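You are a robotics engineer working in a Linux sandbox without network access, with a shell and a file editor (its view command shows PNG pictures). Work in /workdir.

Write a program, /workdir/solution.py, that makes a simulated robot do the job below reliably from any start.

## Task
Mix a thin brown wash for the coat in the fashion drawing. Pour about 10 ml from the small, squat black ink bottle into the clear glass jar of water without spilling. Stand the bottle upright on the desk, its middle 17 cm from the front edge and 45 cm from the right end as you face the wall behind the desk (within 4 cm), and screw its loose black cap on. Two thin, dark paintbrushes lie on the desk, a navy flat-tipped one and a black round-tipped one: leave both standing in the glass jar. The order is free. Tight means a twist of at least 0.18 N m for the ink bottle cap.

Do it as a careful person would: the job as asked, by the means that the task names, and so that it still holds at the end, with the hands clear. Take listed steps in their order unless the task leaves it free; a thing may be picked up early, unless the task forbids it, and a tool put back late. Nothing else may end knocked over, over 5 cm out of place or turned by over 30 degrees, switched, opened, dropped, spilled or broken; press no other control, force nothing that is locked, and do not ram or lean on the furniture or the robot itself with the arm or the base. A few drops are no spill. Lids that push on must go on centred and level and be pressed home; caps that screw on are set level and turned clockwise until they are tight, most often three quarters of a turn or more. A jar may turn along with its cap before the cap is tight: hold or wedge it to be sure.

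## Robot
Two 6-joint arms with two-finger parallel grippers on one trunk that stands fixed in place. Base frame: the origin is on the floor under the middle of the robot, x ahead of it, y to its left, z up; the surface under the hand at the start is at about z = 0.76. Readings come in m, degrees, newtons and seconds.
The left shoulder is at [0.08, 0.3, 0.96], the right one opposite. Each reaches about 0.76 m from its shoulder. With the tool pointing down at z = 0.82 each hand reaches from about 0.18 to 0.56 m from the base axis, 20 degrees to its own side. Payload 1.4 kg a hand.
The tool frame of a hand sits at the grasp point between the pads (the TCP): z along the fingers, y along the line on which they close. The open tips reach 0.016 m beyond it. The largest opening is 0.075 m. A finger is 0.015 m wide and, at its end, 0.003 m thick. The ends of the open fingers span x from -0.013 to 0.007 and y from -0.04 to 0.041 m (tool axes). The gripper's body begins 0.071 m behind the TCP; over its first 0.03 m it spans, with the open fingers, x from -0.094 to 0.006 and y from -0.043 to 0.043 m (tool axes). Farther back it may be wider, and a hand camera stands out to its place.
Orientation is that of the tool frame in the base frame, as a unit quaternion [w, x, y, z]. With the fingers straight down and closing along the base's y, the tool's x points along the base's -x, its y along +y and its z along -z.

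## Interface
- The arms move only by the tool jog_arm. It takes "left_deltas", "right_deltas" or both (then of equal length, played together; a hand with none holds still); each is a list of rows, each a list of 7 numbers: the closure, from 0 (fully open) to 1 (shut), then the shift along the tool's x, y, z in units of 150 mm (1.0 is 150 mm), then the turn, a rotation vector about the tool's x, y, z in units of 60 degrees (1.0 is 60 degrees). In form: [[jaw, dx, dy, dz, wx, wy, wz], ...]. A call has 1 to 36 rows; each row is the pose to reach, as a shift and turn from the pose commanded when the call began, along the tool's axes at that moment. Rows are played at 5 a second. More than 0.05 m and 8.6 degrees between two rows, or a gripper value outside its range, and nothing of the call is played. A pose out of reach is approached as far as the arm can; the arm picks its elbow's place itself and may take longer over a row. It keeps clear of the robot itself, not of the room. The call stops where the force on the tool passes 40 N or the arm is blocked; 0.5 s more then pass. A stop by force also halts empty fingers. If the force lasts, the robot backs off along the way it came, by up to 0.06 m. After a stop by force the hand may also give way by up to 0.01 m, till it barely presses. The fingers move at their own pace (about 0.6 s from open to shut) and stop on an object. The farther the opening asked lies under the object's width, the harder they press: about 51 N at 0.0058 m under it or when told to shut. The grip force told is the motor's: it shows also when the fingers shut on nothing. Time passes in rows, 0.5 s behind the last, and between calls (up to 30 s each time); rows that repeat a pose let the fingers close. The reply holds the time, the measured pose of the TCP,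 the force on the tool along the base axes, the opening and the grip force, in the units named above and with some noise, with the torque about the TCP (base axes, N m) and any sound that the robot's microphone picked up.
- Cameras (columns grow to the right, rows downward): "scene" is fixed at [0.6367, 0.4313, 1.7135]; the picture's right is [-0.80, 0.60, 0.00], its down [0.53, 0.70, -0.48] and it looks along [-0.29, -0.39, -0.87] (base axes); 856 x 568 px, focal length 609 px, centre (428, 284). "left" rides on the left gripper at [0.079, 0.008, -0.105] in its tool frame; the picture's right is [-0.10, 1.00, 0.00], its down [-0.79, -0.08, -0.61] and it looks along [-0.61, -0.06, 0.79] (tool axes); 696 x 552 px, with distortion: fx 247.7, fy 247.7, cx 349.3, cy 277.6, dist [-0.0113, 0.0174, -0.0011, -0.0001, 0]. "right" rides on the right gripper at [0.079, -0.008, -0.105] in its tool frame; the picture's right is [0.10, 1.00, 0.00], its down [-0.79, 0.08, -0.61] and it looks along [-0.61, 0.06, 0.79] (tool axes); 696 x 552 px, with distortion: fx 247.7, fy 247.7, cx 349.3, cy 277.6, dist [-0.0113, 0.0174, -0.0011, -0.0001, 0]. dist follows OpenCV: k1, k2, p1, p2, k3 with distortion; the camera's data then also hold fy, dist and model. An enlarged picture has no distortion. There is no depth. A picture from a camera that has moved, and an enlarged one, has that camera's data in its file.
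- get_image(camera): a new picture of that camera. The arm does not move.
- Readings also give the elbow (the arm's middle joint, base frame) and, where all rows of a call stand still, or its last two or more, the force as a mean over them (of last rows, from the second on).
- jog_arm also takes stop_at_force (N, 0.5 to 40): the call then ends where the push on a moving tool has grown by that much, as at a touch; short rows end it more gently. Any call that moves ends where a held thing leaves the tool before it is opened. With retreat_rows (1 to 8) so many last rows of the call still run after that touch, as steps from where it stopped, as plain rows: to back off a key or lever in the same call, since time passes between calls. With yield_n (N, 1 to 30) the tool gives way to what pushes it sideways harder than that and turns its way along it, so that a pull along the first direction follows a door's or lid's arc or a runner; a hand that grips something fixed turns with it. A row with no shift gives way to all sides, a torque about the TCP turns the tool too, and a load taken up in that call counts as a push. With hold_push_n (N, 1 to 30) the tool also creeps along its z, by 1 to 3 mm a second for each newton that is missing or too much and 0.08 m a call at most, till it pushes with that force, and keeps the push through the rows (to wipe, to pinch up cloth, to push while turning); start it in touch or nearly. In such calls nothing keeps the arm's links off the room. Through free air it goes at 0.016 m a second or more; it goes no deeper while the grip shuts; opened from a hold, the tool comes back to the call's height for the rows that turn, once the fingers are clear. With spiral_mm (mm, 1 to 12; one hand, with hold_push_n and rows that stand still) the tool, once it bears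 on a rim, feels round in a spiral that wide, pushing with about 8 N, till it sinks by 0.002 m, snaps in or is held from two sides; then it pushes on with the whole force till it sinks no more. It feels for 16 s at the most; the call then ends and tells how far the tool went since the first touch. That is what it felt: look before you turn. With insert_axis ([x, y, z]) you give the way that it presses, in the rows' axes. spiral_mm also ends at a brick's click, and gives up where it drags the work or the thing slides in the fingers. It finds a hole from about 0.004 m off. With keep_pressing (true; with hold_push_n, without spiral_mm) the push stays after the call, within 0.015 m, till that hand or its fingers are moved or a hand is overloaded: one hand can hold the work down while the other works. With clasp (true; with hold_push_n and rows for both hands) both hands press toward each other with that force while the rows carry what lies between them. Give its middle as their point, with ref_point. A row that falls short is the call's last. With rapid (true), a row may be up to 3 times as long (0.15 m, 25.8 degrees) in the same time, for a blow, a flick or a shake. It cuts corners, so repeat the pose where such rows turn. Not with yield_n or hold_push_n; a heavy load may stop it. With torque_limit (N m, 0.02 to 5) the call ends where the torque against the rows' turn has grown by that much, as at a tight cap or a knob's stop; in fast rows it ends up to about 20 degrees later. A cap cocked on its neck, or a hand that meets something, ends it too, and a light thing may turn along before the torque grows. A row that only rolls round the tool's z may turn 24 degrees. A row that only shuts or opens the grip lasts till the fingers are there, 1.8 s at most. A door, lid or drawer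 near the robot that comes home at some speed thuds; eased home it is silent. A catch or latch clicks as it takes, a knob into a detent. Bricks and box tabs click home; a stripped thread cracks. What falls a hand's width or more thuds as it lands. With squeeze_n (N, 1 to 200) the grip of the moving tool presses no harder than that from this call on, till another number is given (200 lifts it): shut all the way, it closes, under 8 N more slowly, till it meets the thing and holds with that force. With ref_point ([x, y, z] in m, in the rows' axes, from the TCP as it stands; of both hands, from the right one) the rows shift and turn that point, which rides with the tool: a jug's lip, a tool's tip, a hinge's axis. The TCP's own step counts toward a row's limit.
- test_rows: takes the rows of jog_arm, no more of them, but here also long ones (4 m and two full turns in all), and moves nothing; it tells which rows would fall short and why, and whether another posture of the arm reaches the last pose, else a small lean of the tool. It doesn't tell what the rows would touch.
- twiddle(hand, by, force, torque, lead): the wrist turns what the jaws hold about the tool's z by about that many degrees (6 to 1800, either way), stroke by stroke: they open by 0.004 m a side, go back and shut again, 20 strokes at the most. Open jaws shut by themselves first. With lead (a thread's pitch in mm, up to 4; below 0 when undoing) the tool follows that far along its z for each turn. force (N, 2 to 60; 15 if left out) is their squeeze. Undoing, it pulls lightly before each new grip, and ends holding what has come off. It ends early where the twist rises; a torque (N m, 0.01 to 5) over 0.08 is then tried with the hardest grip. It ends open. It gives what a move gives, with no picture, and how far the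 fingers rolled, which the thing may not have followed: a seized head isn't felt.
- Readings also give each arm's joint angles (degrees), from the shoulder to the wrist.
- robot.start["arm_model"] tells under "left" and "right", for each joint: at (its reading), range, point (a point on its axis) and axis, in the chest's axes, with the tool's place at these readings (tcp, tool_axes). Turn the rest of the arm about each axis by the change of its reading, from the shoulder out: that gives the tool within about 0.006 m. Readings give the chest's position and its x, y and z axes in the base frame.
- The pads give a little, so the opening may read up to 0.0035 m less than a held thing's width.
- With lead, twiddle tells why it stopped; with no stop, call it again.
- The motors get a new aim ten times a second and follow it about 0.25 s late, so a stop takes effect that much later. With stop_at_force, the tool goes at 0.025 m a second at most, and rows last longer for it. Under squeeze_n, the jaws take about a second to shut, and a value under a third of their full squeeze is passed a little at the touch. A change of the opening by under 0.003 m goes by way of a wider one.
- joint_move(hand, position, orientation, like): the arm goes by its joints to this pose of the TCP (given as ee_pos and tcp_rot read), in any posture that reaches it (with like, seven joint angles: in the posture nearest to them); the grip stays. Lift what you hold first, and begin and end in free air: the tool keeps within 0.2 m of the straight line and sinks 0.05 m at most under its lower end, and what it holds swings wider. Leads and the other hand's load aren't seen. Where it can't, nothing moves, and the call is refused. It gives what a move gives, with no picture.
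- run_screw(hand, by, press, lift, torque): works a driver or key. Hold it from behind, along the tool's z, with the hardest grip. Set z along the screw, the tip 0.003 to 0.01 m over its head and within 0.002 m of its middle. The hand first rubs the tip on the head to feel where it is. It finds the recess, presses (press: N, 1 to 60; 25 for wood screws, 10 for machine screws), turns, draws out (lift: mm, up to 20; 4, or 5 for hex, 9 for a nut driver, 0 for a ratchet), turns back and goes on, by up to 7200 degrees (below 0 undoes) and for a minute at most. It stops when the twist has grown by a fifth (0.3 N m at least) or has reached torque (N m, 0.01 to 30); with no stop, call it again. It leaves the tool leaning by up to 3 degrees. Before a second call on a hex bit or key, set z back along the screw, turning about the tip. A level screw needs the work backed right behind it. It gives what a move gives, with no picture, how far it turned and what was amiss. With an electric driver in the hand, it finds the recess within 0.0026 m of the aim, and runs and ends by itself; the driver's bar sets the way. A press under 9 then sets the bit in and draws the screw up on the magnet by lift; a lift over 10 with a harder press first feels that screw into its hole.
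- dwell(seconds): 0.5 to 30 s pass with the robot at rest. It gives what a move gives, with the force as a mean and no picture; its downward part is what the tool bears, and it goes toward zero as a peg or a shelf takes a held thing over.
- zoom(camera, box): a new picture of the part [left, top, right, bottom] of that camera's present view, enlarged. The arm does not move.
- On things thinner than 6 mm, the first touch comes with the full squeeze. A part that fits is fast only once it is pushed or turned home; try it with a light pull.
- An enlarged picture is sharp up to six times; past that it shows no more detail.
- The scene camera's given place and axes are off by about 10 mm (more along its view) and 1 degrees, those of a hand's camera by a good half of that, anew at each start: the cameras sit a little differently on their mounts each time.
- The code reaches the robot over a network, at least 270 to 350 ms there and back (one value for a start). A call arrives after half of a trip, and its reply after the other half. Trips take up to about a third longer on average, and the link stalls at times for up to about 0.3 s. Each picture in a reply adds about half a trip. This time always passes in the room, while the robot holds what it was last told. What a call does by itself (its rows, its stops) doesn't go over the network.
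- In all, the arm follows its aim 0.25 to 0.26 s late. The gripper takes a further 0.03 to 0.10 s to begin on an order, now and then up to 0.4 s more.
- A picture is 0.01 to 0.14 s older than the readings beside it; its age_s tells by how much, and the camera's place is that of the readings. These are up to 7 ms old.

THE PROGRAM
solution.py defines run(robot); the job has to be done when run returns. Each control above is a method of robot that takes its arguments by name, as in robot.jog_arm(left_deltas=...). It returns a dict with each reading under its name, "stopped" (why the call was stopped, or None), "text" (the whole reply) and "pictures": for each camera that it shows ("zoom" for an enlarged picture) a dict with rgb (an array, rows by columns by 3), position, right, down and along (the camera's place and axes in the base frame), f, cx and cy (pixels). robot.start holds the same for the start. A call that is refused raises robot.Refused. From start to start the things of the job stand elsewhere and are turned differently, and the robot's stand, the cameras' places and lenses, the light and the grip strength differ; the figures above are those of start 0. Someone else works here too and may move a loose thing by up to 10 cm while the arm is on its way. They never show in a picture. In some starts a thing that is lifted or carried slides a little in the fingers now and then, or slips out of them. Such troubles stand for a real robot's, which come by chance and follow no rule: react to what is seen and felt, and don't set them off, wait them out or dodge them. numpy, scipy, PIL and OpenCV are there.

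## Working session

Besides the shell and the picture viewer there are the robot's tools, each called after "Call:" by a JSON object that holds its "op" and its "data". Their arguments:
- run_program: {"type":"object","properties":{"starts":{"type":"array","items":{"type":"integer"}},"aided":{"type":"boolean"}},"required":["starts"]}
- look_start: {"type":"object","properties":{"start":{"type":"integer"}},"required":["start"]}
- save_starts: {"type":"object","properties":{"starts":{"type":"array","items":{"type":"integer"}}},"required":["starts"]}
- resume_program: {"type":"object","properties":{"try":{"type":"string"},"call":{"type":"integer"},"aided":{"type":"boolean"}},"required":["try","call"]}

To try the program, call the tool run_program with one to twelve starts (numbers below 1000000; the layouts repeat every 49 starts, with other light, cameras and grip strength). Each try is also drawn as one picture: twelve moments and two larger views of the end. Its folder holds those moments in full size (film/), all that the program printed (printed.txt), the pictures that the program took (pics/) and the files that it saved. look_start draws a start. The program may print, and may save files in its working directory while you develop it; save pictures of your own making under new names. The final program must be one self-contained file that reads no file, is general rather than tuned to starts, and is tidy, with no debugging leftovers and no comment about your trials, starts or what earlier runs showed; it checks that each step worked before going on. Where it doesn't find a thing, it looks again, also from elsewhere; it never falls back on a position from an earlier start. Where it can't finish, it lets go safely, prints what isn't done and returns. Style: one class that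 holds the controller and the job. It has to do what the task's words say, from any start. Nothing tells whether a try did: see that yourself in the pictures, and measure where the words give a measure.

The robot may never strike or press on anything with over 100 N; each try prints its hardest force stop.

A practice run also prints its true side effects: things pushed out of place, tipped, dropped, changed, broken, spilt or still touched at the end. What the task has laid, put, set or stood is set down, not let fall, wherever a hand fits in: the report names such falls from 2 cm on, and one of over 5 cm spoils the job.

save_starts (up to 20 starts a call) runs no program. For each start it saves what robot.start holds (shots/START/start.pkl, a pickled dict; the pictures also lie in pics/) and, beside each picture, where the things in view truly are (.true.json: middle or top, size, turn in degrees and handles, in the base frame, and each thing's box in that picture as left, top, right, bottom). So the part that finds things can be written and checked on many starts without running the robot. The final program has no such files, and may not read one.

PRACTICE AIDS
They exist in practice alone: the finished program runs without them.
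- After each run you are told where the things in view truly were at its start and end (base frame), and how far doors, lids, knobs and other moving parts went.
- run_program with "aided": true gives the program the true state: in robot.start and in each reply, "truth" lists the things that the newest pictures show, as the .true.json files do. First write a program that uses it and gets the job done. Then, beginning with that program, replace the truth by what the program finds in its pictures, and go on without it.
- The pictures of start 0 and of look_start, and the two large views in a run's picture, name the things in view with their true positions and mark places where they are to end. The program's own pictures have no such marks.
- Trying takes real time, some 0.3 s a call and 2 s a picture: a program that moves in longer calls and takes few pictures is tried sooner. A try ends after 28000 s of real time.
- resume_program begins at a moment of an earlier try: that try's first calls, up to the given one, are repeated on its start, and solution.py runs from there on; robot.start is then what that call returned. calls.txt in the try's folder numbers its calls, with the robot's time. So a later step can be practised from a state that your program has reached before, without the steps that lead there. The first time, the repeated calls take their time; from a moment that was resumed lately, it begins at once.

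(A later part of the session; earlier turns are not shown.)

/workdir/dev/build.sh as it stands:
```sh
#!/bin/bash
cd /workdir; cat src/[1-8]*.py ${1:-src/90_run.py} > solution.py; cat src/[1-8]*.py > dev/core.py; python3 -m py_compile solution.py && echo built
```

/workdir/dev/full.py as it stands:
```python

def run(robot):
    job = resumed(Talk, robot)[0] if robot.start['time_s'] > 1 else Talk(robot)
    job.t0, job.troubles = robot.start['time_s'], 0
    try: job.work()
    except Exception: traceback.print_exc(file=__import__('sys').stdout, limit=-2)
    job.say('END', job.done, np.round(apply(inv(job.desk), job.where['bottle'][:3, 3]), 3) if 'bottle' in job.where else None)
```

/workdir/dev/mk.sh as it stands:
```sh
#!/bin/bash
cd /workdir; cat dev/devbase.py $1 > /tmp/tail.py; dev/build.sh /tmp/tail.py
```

```bash
cd /workdir && cat src/10_head* src/80_job* src/90_run*
```

```text
"""Mix an ink wash: pour the ink, cap the bottle and stand it at its place, stand two brushes in the jar.

The arms' readings are off by degrees, so the job begins with a survey: the hand cameras are located against
the grain of the desk as the scene camera sees it, which calibrates all cameras and both arms in one frame.
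Lengths are in metres, angles in degrees, poses are 4 x 4 matrices in the base frame.
"""
from itertools import islice, product
from types import SimpleNamespace

import cv2
import numpy as np
from scipy import ndimage
from scipy.optimize import least_squares
from scipy.spatial.distance import cdist
from scipy.spatial.transform import Rotation

EX, EY, EZ = np.eye(3)
DESK = 0.76

# The robot.
SIDE = {'left': 1, 'right': -1}
OTHER = {'left': 'right', 'right': 'left'}
LINKS = (((0.02, 0, 0), EY), ((0, 0, 0.264), EY), ((-0.06, 0, 0.245), EY), ((0, 0, 0.074), EX), ((0, 0, 0.1663), EZ))
JOINT_AXES = (2, 1, 1, 1, 0, 2)
TCP_OFFSET = 0.044
LIMITS = np.array([[-120, 120], [-88, 118], [20, 175], [-88, 88], [-88, 88], [-118, 118]], float)
FRICTION = np.array([0.15, 0.6, 0.43, 0.32, 0.28, 0.3])      # how far a joint rests short of its aim
STIFFNESS = np.radians([80, 80, 80, 10, 10, 10])             # N m per degree
SAG = np.array([0, 0.07, 0.05, 0.5, 0.3, 0])                 # unread bending per N m of gravity
PLAY = np.array([0, 0.05, 0.0, 0.12, 0.04, 0])               # unread play that gravity takes up
MASSES = ((1, (0, 0, 0.13), 1.2), (2, (-0.05, 0, 0.125), 0.8), (3, (0, 0, 0.05), 0.4), (4, (0, 0, 0.03), 0.35),
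          (5, (0, 0, -0.09), 0.6))
OPEN = 0.075
TIP, PAD = 0.016, np.array([-0.002, 0, 0.007])                # the fingers' end, and the middle of their pads
FINGER_TIPS = np.array([[0.006, -0.039, 0.0155], [0.006, 0.039, 0.0155]])
# Usual errors of an arm: joint zeros, turn and shift of its camera, turn and shift of its foot (degrees, mm).
ERROR_MEAN = np.r_[0, -0.1, -0.2, np.zeros(10), -0.9, 0, 0, 0, -2.5]
ERROR_SPREAD = np.r_[0.35, 0.35, 0.55, 2.8, 2, 2, 0.5, 0.5, 0.5, 5, 5, 9, 0.2, 0.3, 0.2, 12, 2, 3]
SLACK = 0.14                                                 # unread play of the first joint
CHEST = ((-0.12, -0.42, 0.81), (0.135, 0.42, 0.91))
TRUNK_BALLS = np.array([(x, y, 0.86, 0.055) for x in (-0.08, 0, 0.095) for y in np.linspace(-0.39, 0.39, 14)]
                       + [(0, 0, z, 0.035) for z in np.linspace(0.9, 1.4, 18)])
GUARD = ((-0.11, -0.431, 0.7), (0.157, 0.431, 0.854))        # the robot stops an arm that it reads near this box

# The room: boxes in the desk's frame that the arms keep out of (lamps, tall things at the back, wall, trolley).
KEEP_OUT = (((0.24, 0.32, 1.215), (2, 0.53, 3)), ((0.42, 0.1, 1.215), (2, 0.53, 3)), ((0.24, 1.5, 1.1), (2, 3, 3)),
            ((0.52, -2, 0), (2, 3, DESK + 0.11)), ((0.39, -2, 0), (2, 0.35, DESK + 0.07)), ((0.64, -2, 0), (2, 3, 3)),
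            ((0.1, -2, 0), (2, -0.03, DESK + 0.12)))

# The things. Turned shapes are (radius, height) from the bottom up; the bottle's is its black part above the label.
BOTTLE = np.array([(0, 24), (22.7, 24), (22.7, 27), (21.5, 30), (18.5, 33.5), (14, 36.3), (10.5, 37.5), (10.5, 48),
                   (0, 48)]) / 1000
CAPPED = np.r_[BOTTLE[:6], np.array([(13.3, 36.6), (13.3, 49.3), (12.6, 50), (0, 50)]) / 1000]
CAP = np.array([(0, 0), (12.6, 0), (13.3, 0.7), (13.3, 12), (0, 12)]) / 1000
JAR_RADIUS, JAR_HEIGHT, JAR_MOUTH, JAR_FLOOR, WATER_RADIUS = 0.04, 0.108, 0.031, 0.007, 0.0375
SURFACE = np.array([(0, -0.0001), (WATER_RADIUS, -0.0001), (WATER_RADIUS, 0), (0, 0)])
# From the tip of the bristles: where the ferrule begins, where the dark handle begins and ends, the whole length.
BRUSHES = {'black brush': (0.012, 0.043, 0.16, 0.16), 'navy brush': (0.01, 0.045, 0.192, 0.201)}
BRUSH_RADIUS = 0.0023
BOTTLE_WIDTH, BOTTLE_HEIGHT, CAPPED_HEIGHT, LIP = 0.0454, 0.048, 0.05, np.array([-0.0095, 0, 0.048])
CAP_WIDTH, CAP_HEIGHT, BITE = 0.0266, 0.012, 0.0105          # the fingers reach so far down the cap's side
POSTS = {'jar': (0.042, DESK + 0.11), 'bottle': (0.024, DESK + 0.051), 'cap': (0.014, DESK + 0.012)}
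WIDTHS = {'bottle': BOTTLE_WIDTH, 'cap': CAP_WIDTH, **{name: 2 * BRUSH_RADIUS for name in BRUSHES}}
SQUEEZES = {'bottle': 55, 'cap': 45, **dict.fromkeys(BRUSHES, 35)}
WEIGHTS = {'bottle': 0.9}
CLEARANCE = 0.017                                            # the fingers open by so much more than a thing's width
# Balls (place along the thing's axis, radius) that cover a thing in the hand.
COVERS = {'bottle': np.array([(0.022, 0.032)]), 'cap': np.array([(0.006, 0.015)]),
          **{name: np.c_[np.linspace(0, sizes[3], 15), np.full(15, 0.004)] for name, sizes in BRUSHES.items()}}
HIGH_FLOOR, LOW_FLOOR = DESK + 0.13, DESK + 0.008    # how low the arms go before and after the things are known

# The job.
GOAL = np.array([0.17, 0.45, DESK])                  # the bottle's place in the desk's frame
POUR_TILT = 90.5                                     # at which about 10 ml have left the bottle
THROW = 0.005                                        # the lip stays so far short of the jar's middle
TIGHT = 0.35                                         # N m, with a margin for the wrist's friction
THREAD = 400                                         # more than the cap turns from the neck to its seat
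DRAG = 0.08                                          # how far a cap out of reach is drawn at a time
STROKE = 14                                          # how far the cap can be turned either way beside a second hand
HEADINGS = np.arange(-180, 180, 15.0)
WATER_EDGE = WATER_RADIUS * np.c_[np.cos(np.radians(HEADINGS)), np.sin(np.radians(HEADINGS)), 0 * HEADINGS]
PATIENCE = 2800                                      # seconds after which nothing is tried anew

    # ------------------------------------------------------------ pouring

    def pouring(self, hand, held, heading, tilt):
        """Tool poses that tip the bottle's mouth down over the jar, away from a heading. While the bottle is
        nearly upright it stays beside the jar, on the shoulder's side."""
        jar, t = self.place('jar'), np.radians(tilt)[..., None]
        home = (shoulder(hand) - jar) * (1, 1, 0)
        beside = max(np.linalg.norm(home) - 0.44, 0.08) * np.maximum(1 - t / np.radians(50), 0) * unit(home)
        height = JAR_HEIGHT + 0.006 + BOTTLE_HEIGHT * np.maximum(np.cos(t), 0) + (BOTTLE_WIDTH / 2 + LIP[0]) * np.sin(t)
        R = rot(EZ, heading) @ rot(EY, -tilt)
        return pose(R, jar + beside + THROW * rot(EZ, heading)[..., 0] + height * EZ - R @ LIP) @ inv(held.T)

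    def best_pour(self, hand, held):
        """The score of the best heading to pour from, and that heading."""
        heading, tilt = np.meshgrid(np.arange(-180, 180, 7.5), (0, 15, 30, 45, 60, 75, POUR_TILT + 3), indexing='ij')
        poses = self.pouring(hand, held, heading, tilt)
        score = self.ease(hand, poses, BOTTLE_WIDTH, ('bottle', 'other'), 0.004, loaded=False)
        score -= np.nan_to_num(np.abs(np.diff(self.solve(hand, poses), axis=1)).max((1, 2))) / 40
        return score.max(), heading[np.argmax(score), 0]

    def pour_plan(self):
        """The hand that pours and its grasp, after bringing the bottle nearer if need be."""
        for _ in range(3):
            plans = []
            for hand, lean in product(SIDE, (-8, 0, 8)):
                poses = self.grasps('bottle', [lean])
                score, grasp = self.best_grasp(hand, 'bottle', poses)
                pour = self.best_pour(hand, self.grasped('bottle', self.where['bottle'], poses[0]))[0]
                plans.append((score + pour - abs(lean) / 30, pour, hand, grasp))
            score, _, hand, grasp = max(plans, key=lambda plan: plan[0])
            if score > -9:
                return hand, grasp
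            _, pour, hand, _ = max(plans, key=lambda plan: plan[1])
            if pour < -9:
                break
            self.carry('bottle', *self.working_spots(hand, 'bottle'))
        raise RuntimeError('no hand can pour from the bottle into the jar')

    def tipped(self, hand):
        return np.degrees(np.arccos(np.clip((self.tcp(hand) @ self.held[hand].T)[2, 2], -1, 1)))

    def tip(self, hand, heading, tilt, speed):
        """Tips the bottle on from where it is."""
        tilts = np.linspace(self.tipped(hand), tilt, 3 + int(abs(tilt - self.tipped(hand))))
        path = self.solve(hand, self.pouring(hand, self.held[hand], np.full(len(tilts), heading), tilts))
        if joint_room(path).min() < -2 or self.follow(hand, np.r_[[self.joints(hand)], path[1:]], speed):
            raise RuntimeError('the bottle cannot be tipped')

    def in_seat(self, hand, seat):
        """Whether the bottle sits as it was grasped. A swivel about the fingers' line hardly changes its outline,
        but it then shows farther across them."""
        return self.measure_held(hand) and abs((inv(seat) @ self.held[hand].T)[0, 3]) < 0.0014

    def bring_to_jar(self, hand):
        """Carries the bottle upright to the jar's side; gives the heading to pour from."""
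        for _ in range(4):
            score, heading = self.best_pour(hand, self.held[hand])
            if score < -9:
                break
            self.travel(hand, self.pouring(hand, self.held[hand], heading, np.zeros(())), level=True, speed=0.7)
            if self.jar_in_place(OTHER[hand]):
                return heading
        raise RuntimeError('the bottle cannot be brought over the jar')

    def tip_out(self, hand, seat):
        """Tips the bottle to the angle at which 10 ml have run out: briskly, as a trickle would creep down its neck.
        Rights it again short of that if it has swivelled in the fingers or if the jar does not show under it.
        Tells whether it has sat well to the end."""
        for wary in (True, True, False):
            heading = self.bring_to_jar(hand)
            try:
                self.tip(hand, heading, 55, 0.6)
                if not self.in_seat(hand, seat):
                    return False
                self.tip(hand, heading, 68, 0.3)
                self.settle(hand, self.pouring(hand, self.held[hand], heading, np.array(68.0)), 0.0015)
                if not wary or self.jar_seen(OTHER[hand]):
                    self.pours += 1
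                    self.tip(hand, heading, POUR_TILT, 0.5)
                    self.call('dwell', seconds=3)
                    self.tip(hand, heading, 55, 0.6)
                    return self.in_seat(hand, seat)
            finally:
                if self.holding(hand):
                    self.tip(hand, heading, 0, 0.6)

    def ink_has_arrived(self, helper):
        """Looks whether the water has turned dark."""
        plan = search_plan(self.desk, 0.002, self.water)
        return any(find_inky_water(views, plan, self.level) is not None for views in self.jar_pictures(helper))

    def pour(self):
        """Pours, and stands the bottle ready for its cap. Tipping it to the same angle again adds nothing if the ink
        has run out already, so that is done once more at most."""
        hand, grasp = self.pour_plan()
        spots, home = self.capping_spots(), (on_desk(self.place('bottle'))[None], np.zeros(1))
        if self.tip_out(hand, self.pick(hand, 'bottle', grasp)) or self.pours > 1:
            self.done.add('ink poured')
        self.put(hand, *(spots if 'ink poured' in self.done else home))
        self.park(hand)
        if self.pours == 1 and 'ink poured' in self.done and not self.ink_has_arrived(hand):
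            self.done.remove('ink poured')

    # ------------------------------------------------------------ fetching the cap

    def drag_cap(self, hand):
        """Draws a far cap nearer, the hand lying on its side and bearing on the far rim with its shut fingers; tells
        whether it could."""
        cap = on_desk(self.place('cap'))
        toward = heading_of(cap - shoulder(hand))
        heading, lean, roll = grid(toward + np.arange(-45, 46, 7.5), np.arange(40, 63, 2.5), (-90, 90))
        R, way = leaning(heading, lean) @ rot(EZ, roll), rot(EZ, heading)[..., 0]
        poses = pose(R, cap + 0.02 * way + (CAP_HEIGHT + 0.001) * EZ - TIP * R[..., 2])
        waits, ends = shifted(poses, 0.04 * EZ - 0.065 * way), shifted(poses, -DRAG * way)
        stops = np.stack([waits, shifted(poses, 0.015 * EZ), poses, ends], 1)
        score = self.ease(hand, stops, 0, ('desk', 'other', 'cap'))
        track = cap - way[:, None] * np.linspace(0.02, DRAG, 7)[:, None]
        score += np.minimum(self.gap(track, ['cap']) / 0.02, 1).mean(1) - lean / 40 - np.abs(heading - toward) / 60
        if score.max() < -9:
            return False
        k = np.argmax(score)
        self.park(OTHER[hand])
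        self.jar_in_place(OTHER[hand])
        begin = self.approach(hand, 'cap', poses[k], 0.04, waits[k])
        self.jaw[hand] = 0
        self.shift(hand, shifted(begin, 0.012 * EZ), tolerance=0.0015, point=TIP * EZ)
        self.shift(hand, begin, 0.15)
        self.bear_down(hand, 2.5)
        self.shift(hand, shifted(self.tcp(hand), -DRAG * way[k]), 0.15)
        self.bear_down(hand, 0)
        self.shift(hand, shifted(self.tcp(hand), 0.02 * EZ), 0.2)
        self.shift(hand, shifted(self.tcp(hand), 0.02 * EZ - 0.06 * way[k]))
        self.grip(hand, 0.04)
        self.note('cap', shifted(self.where['cap'], (0.02 - CAP_WIDTH / 2 - DRAG) * way[k]))
        self.recheck(hand, 'cap')
        return True

    def meeting(self, hand):
        """A tool pose at which a hand holds out the cap, and one in the cap's frame for the other to take it."""
        other, n = OTHER[hand], 40000
        R = leaning(self.random.uniform(-150, 150, n), self.random.uniform(0, 100, n))
        gives = pose(R @ rot(EZ, self.random.uniform(-180, 180, n)),
                     self.random.uniform((0.24, -0.16, DESK + 0.04), (0.55, 0.16, DESK + 0.19), (n, 3)))
        takes = pose(rot(EZ, self.random.choice((-90, 90), n)), (CAP_HEIGHT - TIP) * EZ)
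        q, p = (self.solve(arm, np.stack([T, backed(T, 0.05)], 1))
                for arm, T in ((hand, gives), (other, gives @ self.held[hand].T @ takes)))
        rough = np.minimum(np.minimum(joint_room(q).min(1), joint_room(p).min(1)) / 15, 1)
        rough = np.where(rough > 0.2, rough + 3 * (DESK - gives[:, 2, 3]), -99)
        best = np.argsort(-rough)[:300]
        room = np.minimum(self.room(hand, q[best].reshape(-1, 6), ignore=('other',)),
                          self.room(other, p[best].reshape(-1, 6), 0.045, ('other',))).reshape(len(best), -1).min(1)
        score = rough[best] + np.where(room > 0.01, np.minimum(room / 0.03, 1), -99)
        for k in best[np.argsort(-score)[:np.sum(score > -9)]]:
            if min(self.room(other, p[k], 0.045, loaded=False, other=mine).min() for mine in q[k]) > 0.002:
                return gives[k], takes[k]
        raise RuntimeError('the hands find no place to meet')

    def hand_over(self, hand):
        """Passes the cap to the other hand, which takes it from its closed top."""
< truncated lines 243-365 >
... THREAD:
            hand, heading, sweep = self.capping_plan()
            self.park(OTHER[hand])
            grasp = cap_at(on_desk(self.place('bottle'), CAPPED_HEIGHT - BITE + TIP), heading)
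            self.close_in(hand, 'bottle', grasp, CAP_WIDTH + CLEARANCE)
            self.hold(hand, 'cap', cap_at(self.place('bottle') + CAPPED_HEIGHT * EZ))
            self.turn_cap(hand, heading, min(sweep, THREAD + 15 - self.turned))
        self.recheck(hand, 'bottle')
        self.done.add('cap screwed down')

    # ------------------------------------------------------------ tightening the cap

    def best_brace(self, spot):
        """How well one hand can turn the cap of a bottle at a spot while the other, facing it, holds the body:
        the score, the turning hand, its tool pose at the start of a stroke, and the other's tool pose."""
        heading, lean, low = grid(np.arange(-180, 180, 7.5), (-30, -40), (50, 54))
        R = leaning(heading + np.array([[STROKE], [-STROKE]]), lean)
        first, last = pose(R, spot + 0.0425 * EZ - TIP * R[..., 2])
        holds = pinches(spot + 0.01 * EZ - 0.004 * rot(EZ, heading)[..., 0], leaning(heading, low))
        turns, holds = np.stack([first, last, hover(first)], 1), np.stack([holds, aside(holds), hover(holds)], 1)
        plans = []
        for hand in SIDE:
            score = self.ease(OTHER[hand], holds, BOTTLE_WIDTH + 0.02, ('bottle', 'other', 'desk'))
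            good = np.nonzero(score > 0)[0]
            if len(good):
                score[good] += self.ease(hand, turns[good], CAP_WIDTH + 0.014, ('bottle', 'other'), 0.005, loaded=False)
            plans += [(score[k] - 2, hand, k) for k in good if score[k] > 0]
        for score, hand, k in sorted(plans, reverse=True)[:12]:
            q, p = self.solve(hand, turns[k]), self.solve(OTHER[hand], holds[k])
            if all(self.room(hand, q[:n], CAP_WIDTH, ('bottle', 'fingers'), False, p[j]).min() > 0.002
                   for n, j in ((2, 0), (3, 1))):
                return score, hand, first[k], holds[k, 0]
        return -99, None, None, None

    def bracing_spots(self, spots, bonus):
        """The best few of some spots, near the goal, at which the cap can be tightened; all if there is none."""
        far = np.linalg.norm(spots - apply(self.desk, GOAL), axis=1)
        bonus = bonus - 4 * far + 1.5 * (far < 0.021)
        good = list(islice((k for k in np.argsort(-bonus)[:150] if self.best_brace(spots[k])[0] > 0.8), 3))
        return (spots[good], bonus[good]) if good else (spots, bonus)

    def twist(self, hand):
        return self.now[hand + '_torque'][2]

    def ratchet(self, hand):
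        """Turns the cap while the other hand holds the bottle, and back with the bottle let go, till two strokes
        in a row have ended at the twist of a tight cap."""
        other, begin, tight = OTHER[hand], self.tcp(hand), 0
        angles = np.linspace(0, 2 * STROKE, 29)
        path = self.solve(hand, pivot(rot(EZ, -angles), apply(begin, TIP * EZ)) @ begin)
        for _ in range(18):
            self.shut(other, 'bottle', BOTTLE_WIDTH)
            for k in range(0, 28, 4):
                if self.follow(hand, path[k:k + 5], 0.3) or self.twist(hand) > TIGHT:
                    break
            tight = tight + 1 if self.twist(hand) > TIGHT else 0
            self.send(hand, [self.joints(hand)] * 2)
            self.grip(other, BOTTLE_WIDTH + 0.014)
            if tight == 2:
                return
            self.follow(hand, path[k + 4::-1], 0.6)
        raise RuntimeError('the cap does not get tight')

    def tighten_cap(self):
        for _ in range(3):
            score, hand, turn, hold = self.best_brace(on_desk(self.place('bottle')))
            if score > -9:
                break
            spots = self.free_spots('bottle')
            self.carry('bottle', *self.bracing_spots(spots, np.zeros(len(spots))))
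        else:
            raise RuntimeError('the hands cannot both reach the bottle')
        other, turn = OTHER[hand], inv(self.where['bottle']) @ turn
        self.park(hand)
        self.jar_in_place(hand)
        hold = self.approach(other, 'bottle', hold, BOTTLE_WIDTH + 0.02)
        self.shift(other, aside(hold))
        self.close_in(hand, 'bottle', self.where['bottle'] @ turn, CAP_WIDTH + 0.014)
        try:
            self.shut(hand, 'cap', CAP_WIDTH)
            self.shift(other, hold, 0.25, tolerance=0.001, point=TIP * EZ)
            self.ratchet(hand)
            self.done.add('cap tight')
        finally:
            self.grip(other, BOTTLE_WIDTH + 0.02)
            self.slide(other, aside(hold))
            self.grip(hand, CAP_WIDTH + 0.014)
            self.slide(hand, hover(self.tcp(hand)))
        self.recheck(hand, 'bottle')
        self.park_both(hand)

    def stand_bottle(self):
        offsets = np.stack(grid(*[np.linspace(-0.016, 0.016, 5)] * 2, [0]), -1)
        for _ in range(4):
            if np.linalg.norm((self.place('bottle') - apply(self.desk, GOAL))[:2]) < 0.027:
                return self.done.add('bottle in its place')
            self.carry('bottle', apply(self.desk, GOAL + offsets), -100 * np.linalg.norm(offsets, axis=1))
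        raise RuntimeError('the bottle cannot be brought to its place')

    def check_bottle(self):
        """Looks whether the bottle has stayed in its place, and puts it back if it has been moved."""
        before = self.place('bottle')
        self.park_both('right')
        for views in self.pictures(nearer_hand(before), around(before + 0.03 * EZ, 0.025)):
            foot = find_bottle(views, search_plan(self.desk, 0.002, before), self.shape('bottle'))
            if foot is not None:
                if np.linalg.norm(foot - before) > 0.006:
                    self.note('bottle', pose(p=foot))
                self.stand_bottle()
                return self.done.add('bottle seen in its place')
        raise RuntimeError('the bottle is not where it was')

    # ------------------------------------------------------------ the brushes

    def dips(self):
        """Poses of a brush that stands in the jar, leaning a little toward the rim, spun about itself in every way."""
        azimuth, tilt, spin = grid(np.arange(0, 360, 45), (7, 15, 23), HEADINGS)
        tips = self.place('jar') - 0.065 * np.tan(np.radians(tilt))[:, None] * rot(EZ, azimuth)[..., 0]
        return pose(rot(EZ, azimuth) @ rot(EY, tilt) @ rot(EZ, spin - azimuth), tips + (JAR_FLOOR + 0.002) * EZ)

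    def best_dip(self, hand, held):
        """The score of the best way to stand a brush in the jar, and the tool's poses above and in it. It is better
        upright, and held so that the other hand's camera would see it swivel."""
        dips, jar = self.dips(), self.place('jar')
        inside = dips @ inv(held.T)
        poses = np.stack([shifted(inside, jar + (JAR_HEIGHT + 0.02) * EZ - dips[:, :3, 3]), inside], 1)
        bonus = np.minimum(np.abs(inside[:, :3, 1] @ unit(jar - shoulder(OTHER[hand]))), 0.7) - tilt_of(dips) / 60
        rough = np.minimum(joint_room(self.solve(hand, poses)).min(1) / 15, 1) + bonus
        best = np.argsort(-rough + self.random.uniform(0, 0.3, len(rough)))[:60]
        score = self.ease(hand, poses[best], 0.02, ('other',), 0.005, loaded=False) + bonus[best]
        return score.max(), poses[best[np.argmax(score)]]

    def brush_grips(self, name):
        """The grasps with which a brush can be stood in the jar, wherever it lies, as score, hand and tool pose."""
        grasps, grips = self.grasps(name, np.arange(-30, 51, 10)), []
        for hand, grasp in product(SIDE, grasps[(inv(self.where[name]) @ grasps)[:, 2, 3] > 0.11]):
            score = self.best_dip(hand, self.grasped(name, self.where[name], grasp))[0] - tilt_of(grasp) / 100
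            if score > -9:
                grips.append((score, hand, grasp))
        return sorted(grips, key=lambda grip: -grip[0])

    def brush_ease(self, hand, grasps):
        return self.ease(hand, np.stack([grasps, hover(grasps)], 1), 2 * BRUSH_RADIUS + CLEARANCE, ('desk', 'other'))

    def brush_plan(self, name):
        """The hand and the grasp that take a brush to the jar, after laying it down anew if need be."""
        for _ in range(3):
            grips = self.brush_grips(name)
            if not grips:
                break
            scores = [score + self.brush_ease(hand, grasp[None])[0] for score, hand, grasp in grips]
            if max(scores) > -9:
                return grips[np.argmax(scores)][1:]
            spots = self.free_spots(name)
            moves, bonus = placings(spots) @ pose(p=self.place(name) * (-1, -1, 0)), -9.0
            for score, hand, grasp in grips[:4]:
                ease = np.full(len(moves), -99.0)
                best = np.argsort(-joint_room(self.solve(hand, hover(moves @ grasp))))[:1000]
                ease[best] = self.brush_ease(hand, moves[best] @ grasp)
                bonus = np.maximum(bonus, score + 2 * ease)
            self.carry(name, spots, bonus.reshape(len(spots), -1))
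        raise RuntimeError(f'no hand can take the {name} to the jar')

    def see_standing(self, name):
        """Looks whether a brush stands in the jar; it then becomes an obstacle."""
        jar = self.place('jar')
        hand = nearer_hand(jar)
        self.posts['handles'], views = (jar, 0.075, DESK + BRUSHES[name][3]), []
        try:
            self.park(OTHER[hand])
            for _ in range(2):
                views += filter(None, [self.observe(hand, around(jar + 0.12 * EZ, 0.03), views)])
            self.park(hand)
        finally:
            del self.posts['handles']
        views.append(self.zoom('scene', around(jar + 0.12 * EZ, 0.12), 140))
        T = find_standing([view for view in views if view is not None], jar, name)
        if T is not None:
            self.standing[name] = inv(self.where['jar']) @ T
            self.note('jar', self.where['jar'])
        return T is not None

    def hangs_true(self, hand):
        """Looks whether a brush sits in the fingers as it did. A swivel is checked from a second side, as another
        brush may be taken for this one; the new seat is then noted."""
        self.check_hold(hand)
        held, tool, swivel = self.held[hand], self.tcp(hand), 0
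        along = np.linspace(BRUSHES[held.name][1], apply(inv(held.T), TIP * EZ)[2] - 0.03, 12)
        for views in self.pictures(OTHER[hand], apply(tool @ held.T, along[:, None] * EZ), tool[:3, 1]):
            seen = find_swivel(views, tool, held.T, along)
            if seen is not None:
                swivel = seen if abs(seen) > 3 else 0
                if not swivel or len(views) > 1:
                    break
        held.T = pivot(rot(EY, swivel), TIP * EZ) @ held.T
        return not swivel

    def hang_over_jar(self, hand, name):
        """Brings a brush over the jar's mouth; gives the tool's poses there and in the jar."""
        for _ in range(4):
            score, (above, inside) = self.best_dip(hand, self.held[hand])
            if score < -9:
                break
            self.travel(hand, above, speed=0.8)
            if self.hangs_true(hand) and self.jar_in_place(OTHER[hand]):
                self.check_hold(hand)
                return above, inside
        raise RuntimeError(f'the {name} cannot be brought over the jar')

    def dip_brush(self, name):
        """Takes a brush off the desk and lowers it into the jar; lets go once the jar shows around it, and draws the
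        hand up along it."""
        hand, grasp = self.brush_plan(name)
        self.pick(hand, name, grasp)
        for wary in (True, True, False):
            above, inside = self.hang_over_jar(hand, name)
            self.settle(hand, above, 0.002)
            if self.slide(hand, inside, 0.35, tolerance=0.002):
                self.shift(hand, above)
                raise RuntimeError(f'the {name} does not go into the jar')
            if not wary or self.jar_seen(OTHER[hand]):
                break
            self.shift(hand, above, 0.35)
        self.let_go(hand)
        self.shift(hand, above, 0.35)

    def stand_brush(self, name):
        if name in self.where or not self.see_standing(name):
            self.dip_brush(name)
            if not self.see_standing(name):
                raise RuntimeError(f'the {name} is not to be seen in the jar')
        self.done.add(f'{name} in the jar')

    # ------------------------------------------------------------ the job

    def recover(self):
        """Sets down what the hands hold and draws them back; where the things are has to be seen anew."""
        for hand in sorted(SIDE, key=self.holding):
            self.anchor(hand)
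            if self.holding(hand) and self.held[hand].name == 'cap' and 'cap on' in self.done:
                self.let_go(hand)
            if self.holding(hand):
                if not self.held[OTHER[hand]]:
                    self.park(OTHER[hand])
                spots = self.free_spots(self.held[hand].name)
                self.put(hand, spots, -5 * np.linalg.norm(spots - self.tcp(hand)[:3, 3], axis=1))
            elif self.room(hand, self.joints(hand))[0] < 0.02:
                self.slide(hand, hover(self.tcp(hand)))
        self.park_both('right')
        self.where.clear()
        self.troubled = False

    def attempt(self, step, *arguments):
        """Runs a step, after clearing up behind one that failed; tells whether it went without trouble."""
        try:
            if self.troubled:
                self.recover()
            step(*arguments)
        except (RuntimeError, ValueError, LookupError, cv2.error, self.robot.Refused) as trouble:
            print(f'Trouble: {trouble}.')
            self.troubled = True
        return not self.troubled

    def begin(self):
        self.take_stock(self.survey())
        self.done.add('desk surveyed')

    def work(self):
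        steps = (('desk surveyed', None, self.begin),
                 ('ink poured', 'desk surveyed', self.pour),
                 ('cap on', 'desk surveyed', self.start_cap),
                 ('cap screwed down', 'cap on', self.run_cap_down),
                 ('cap tight', 'cap screwed down', self.tighten_cap),
                 ('bottle in its place', 'desk surveyed', self.stand_bottle),
                 *((f'{name} in the jar', 'desk surveyed', self.stand_brush, name) for name in BRUSHES),
                 ('bottle seen in its place', 'bottle in its place', self.check_bottle))
        for goal, need, *step in steps:
            for _ in range(6):
                if goal not in self.done and need in self.done | {None} and self.now['time_s'] < PATIENCE:
                    self.attempt(*step)
        for _ in range(3):
            if self.attempt(self.park_both, 'right'):
                break
        missing = [step[0] for step in steps if step[0] not in self.done]
        print('Not done: ' + ', '.join(missing) + '.' if missing else 'The job is done.')


def run(robot):
    InkWash(robot).work()
```

```bash
cd /workdir && dev/mk.sh dev/full.py
```

```text
built
```

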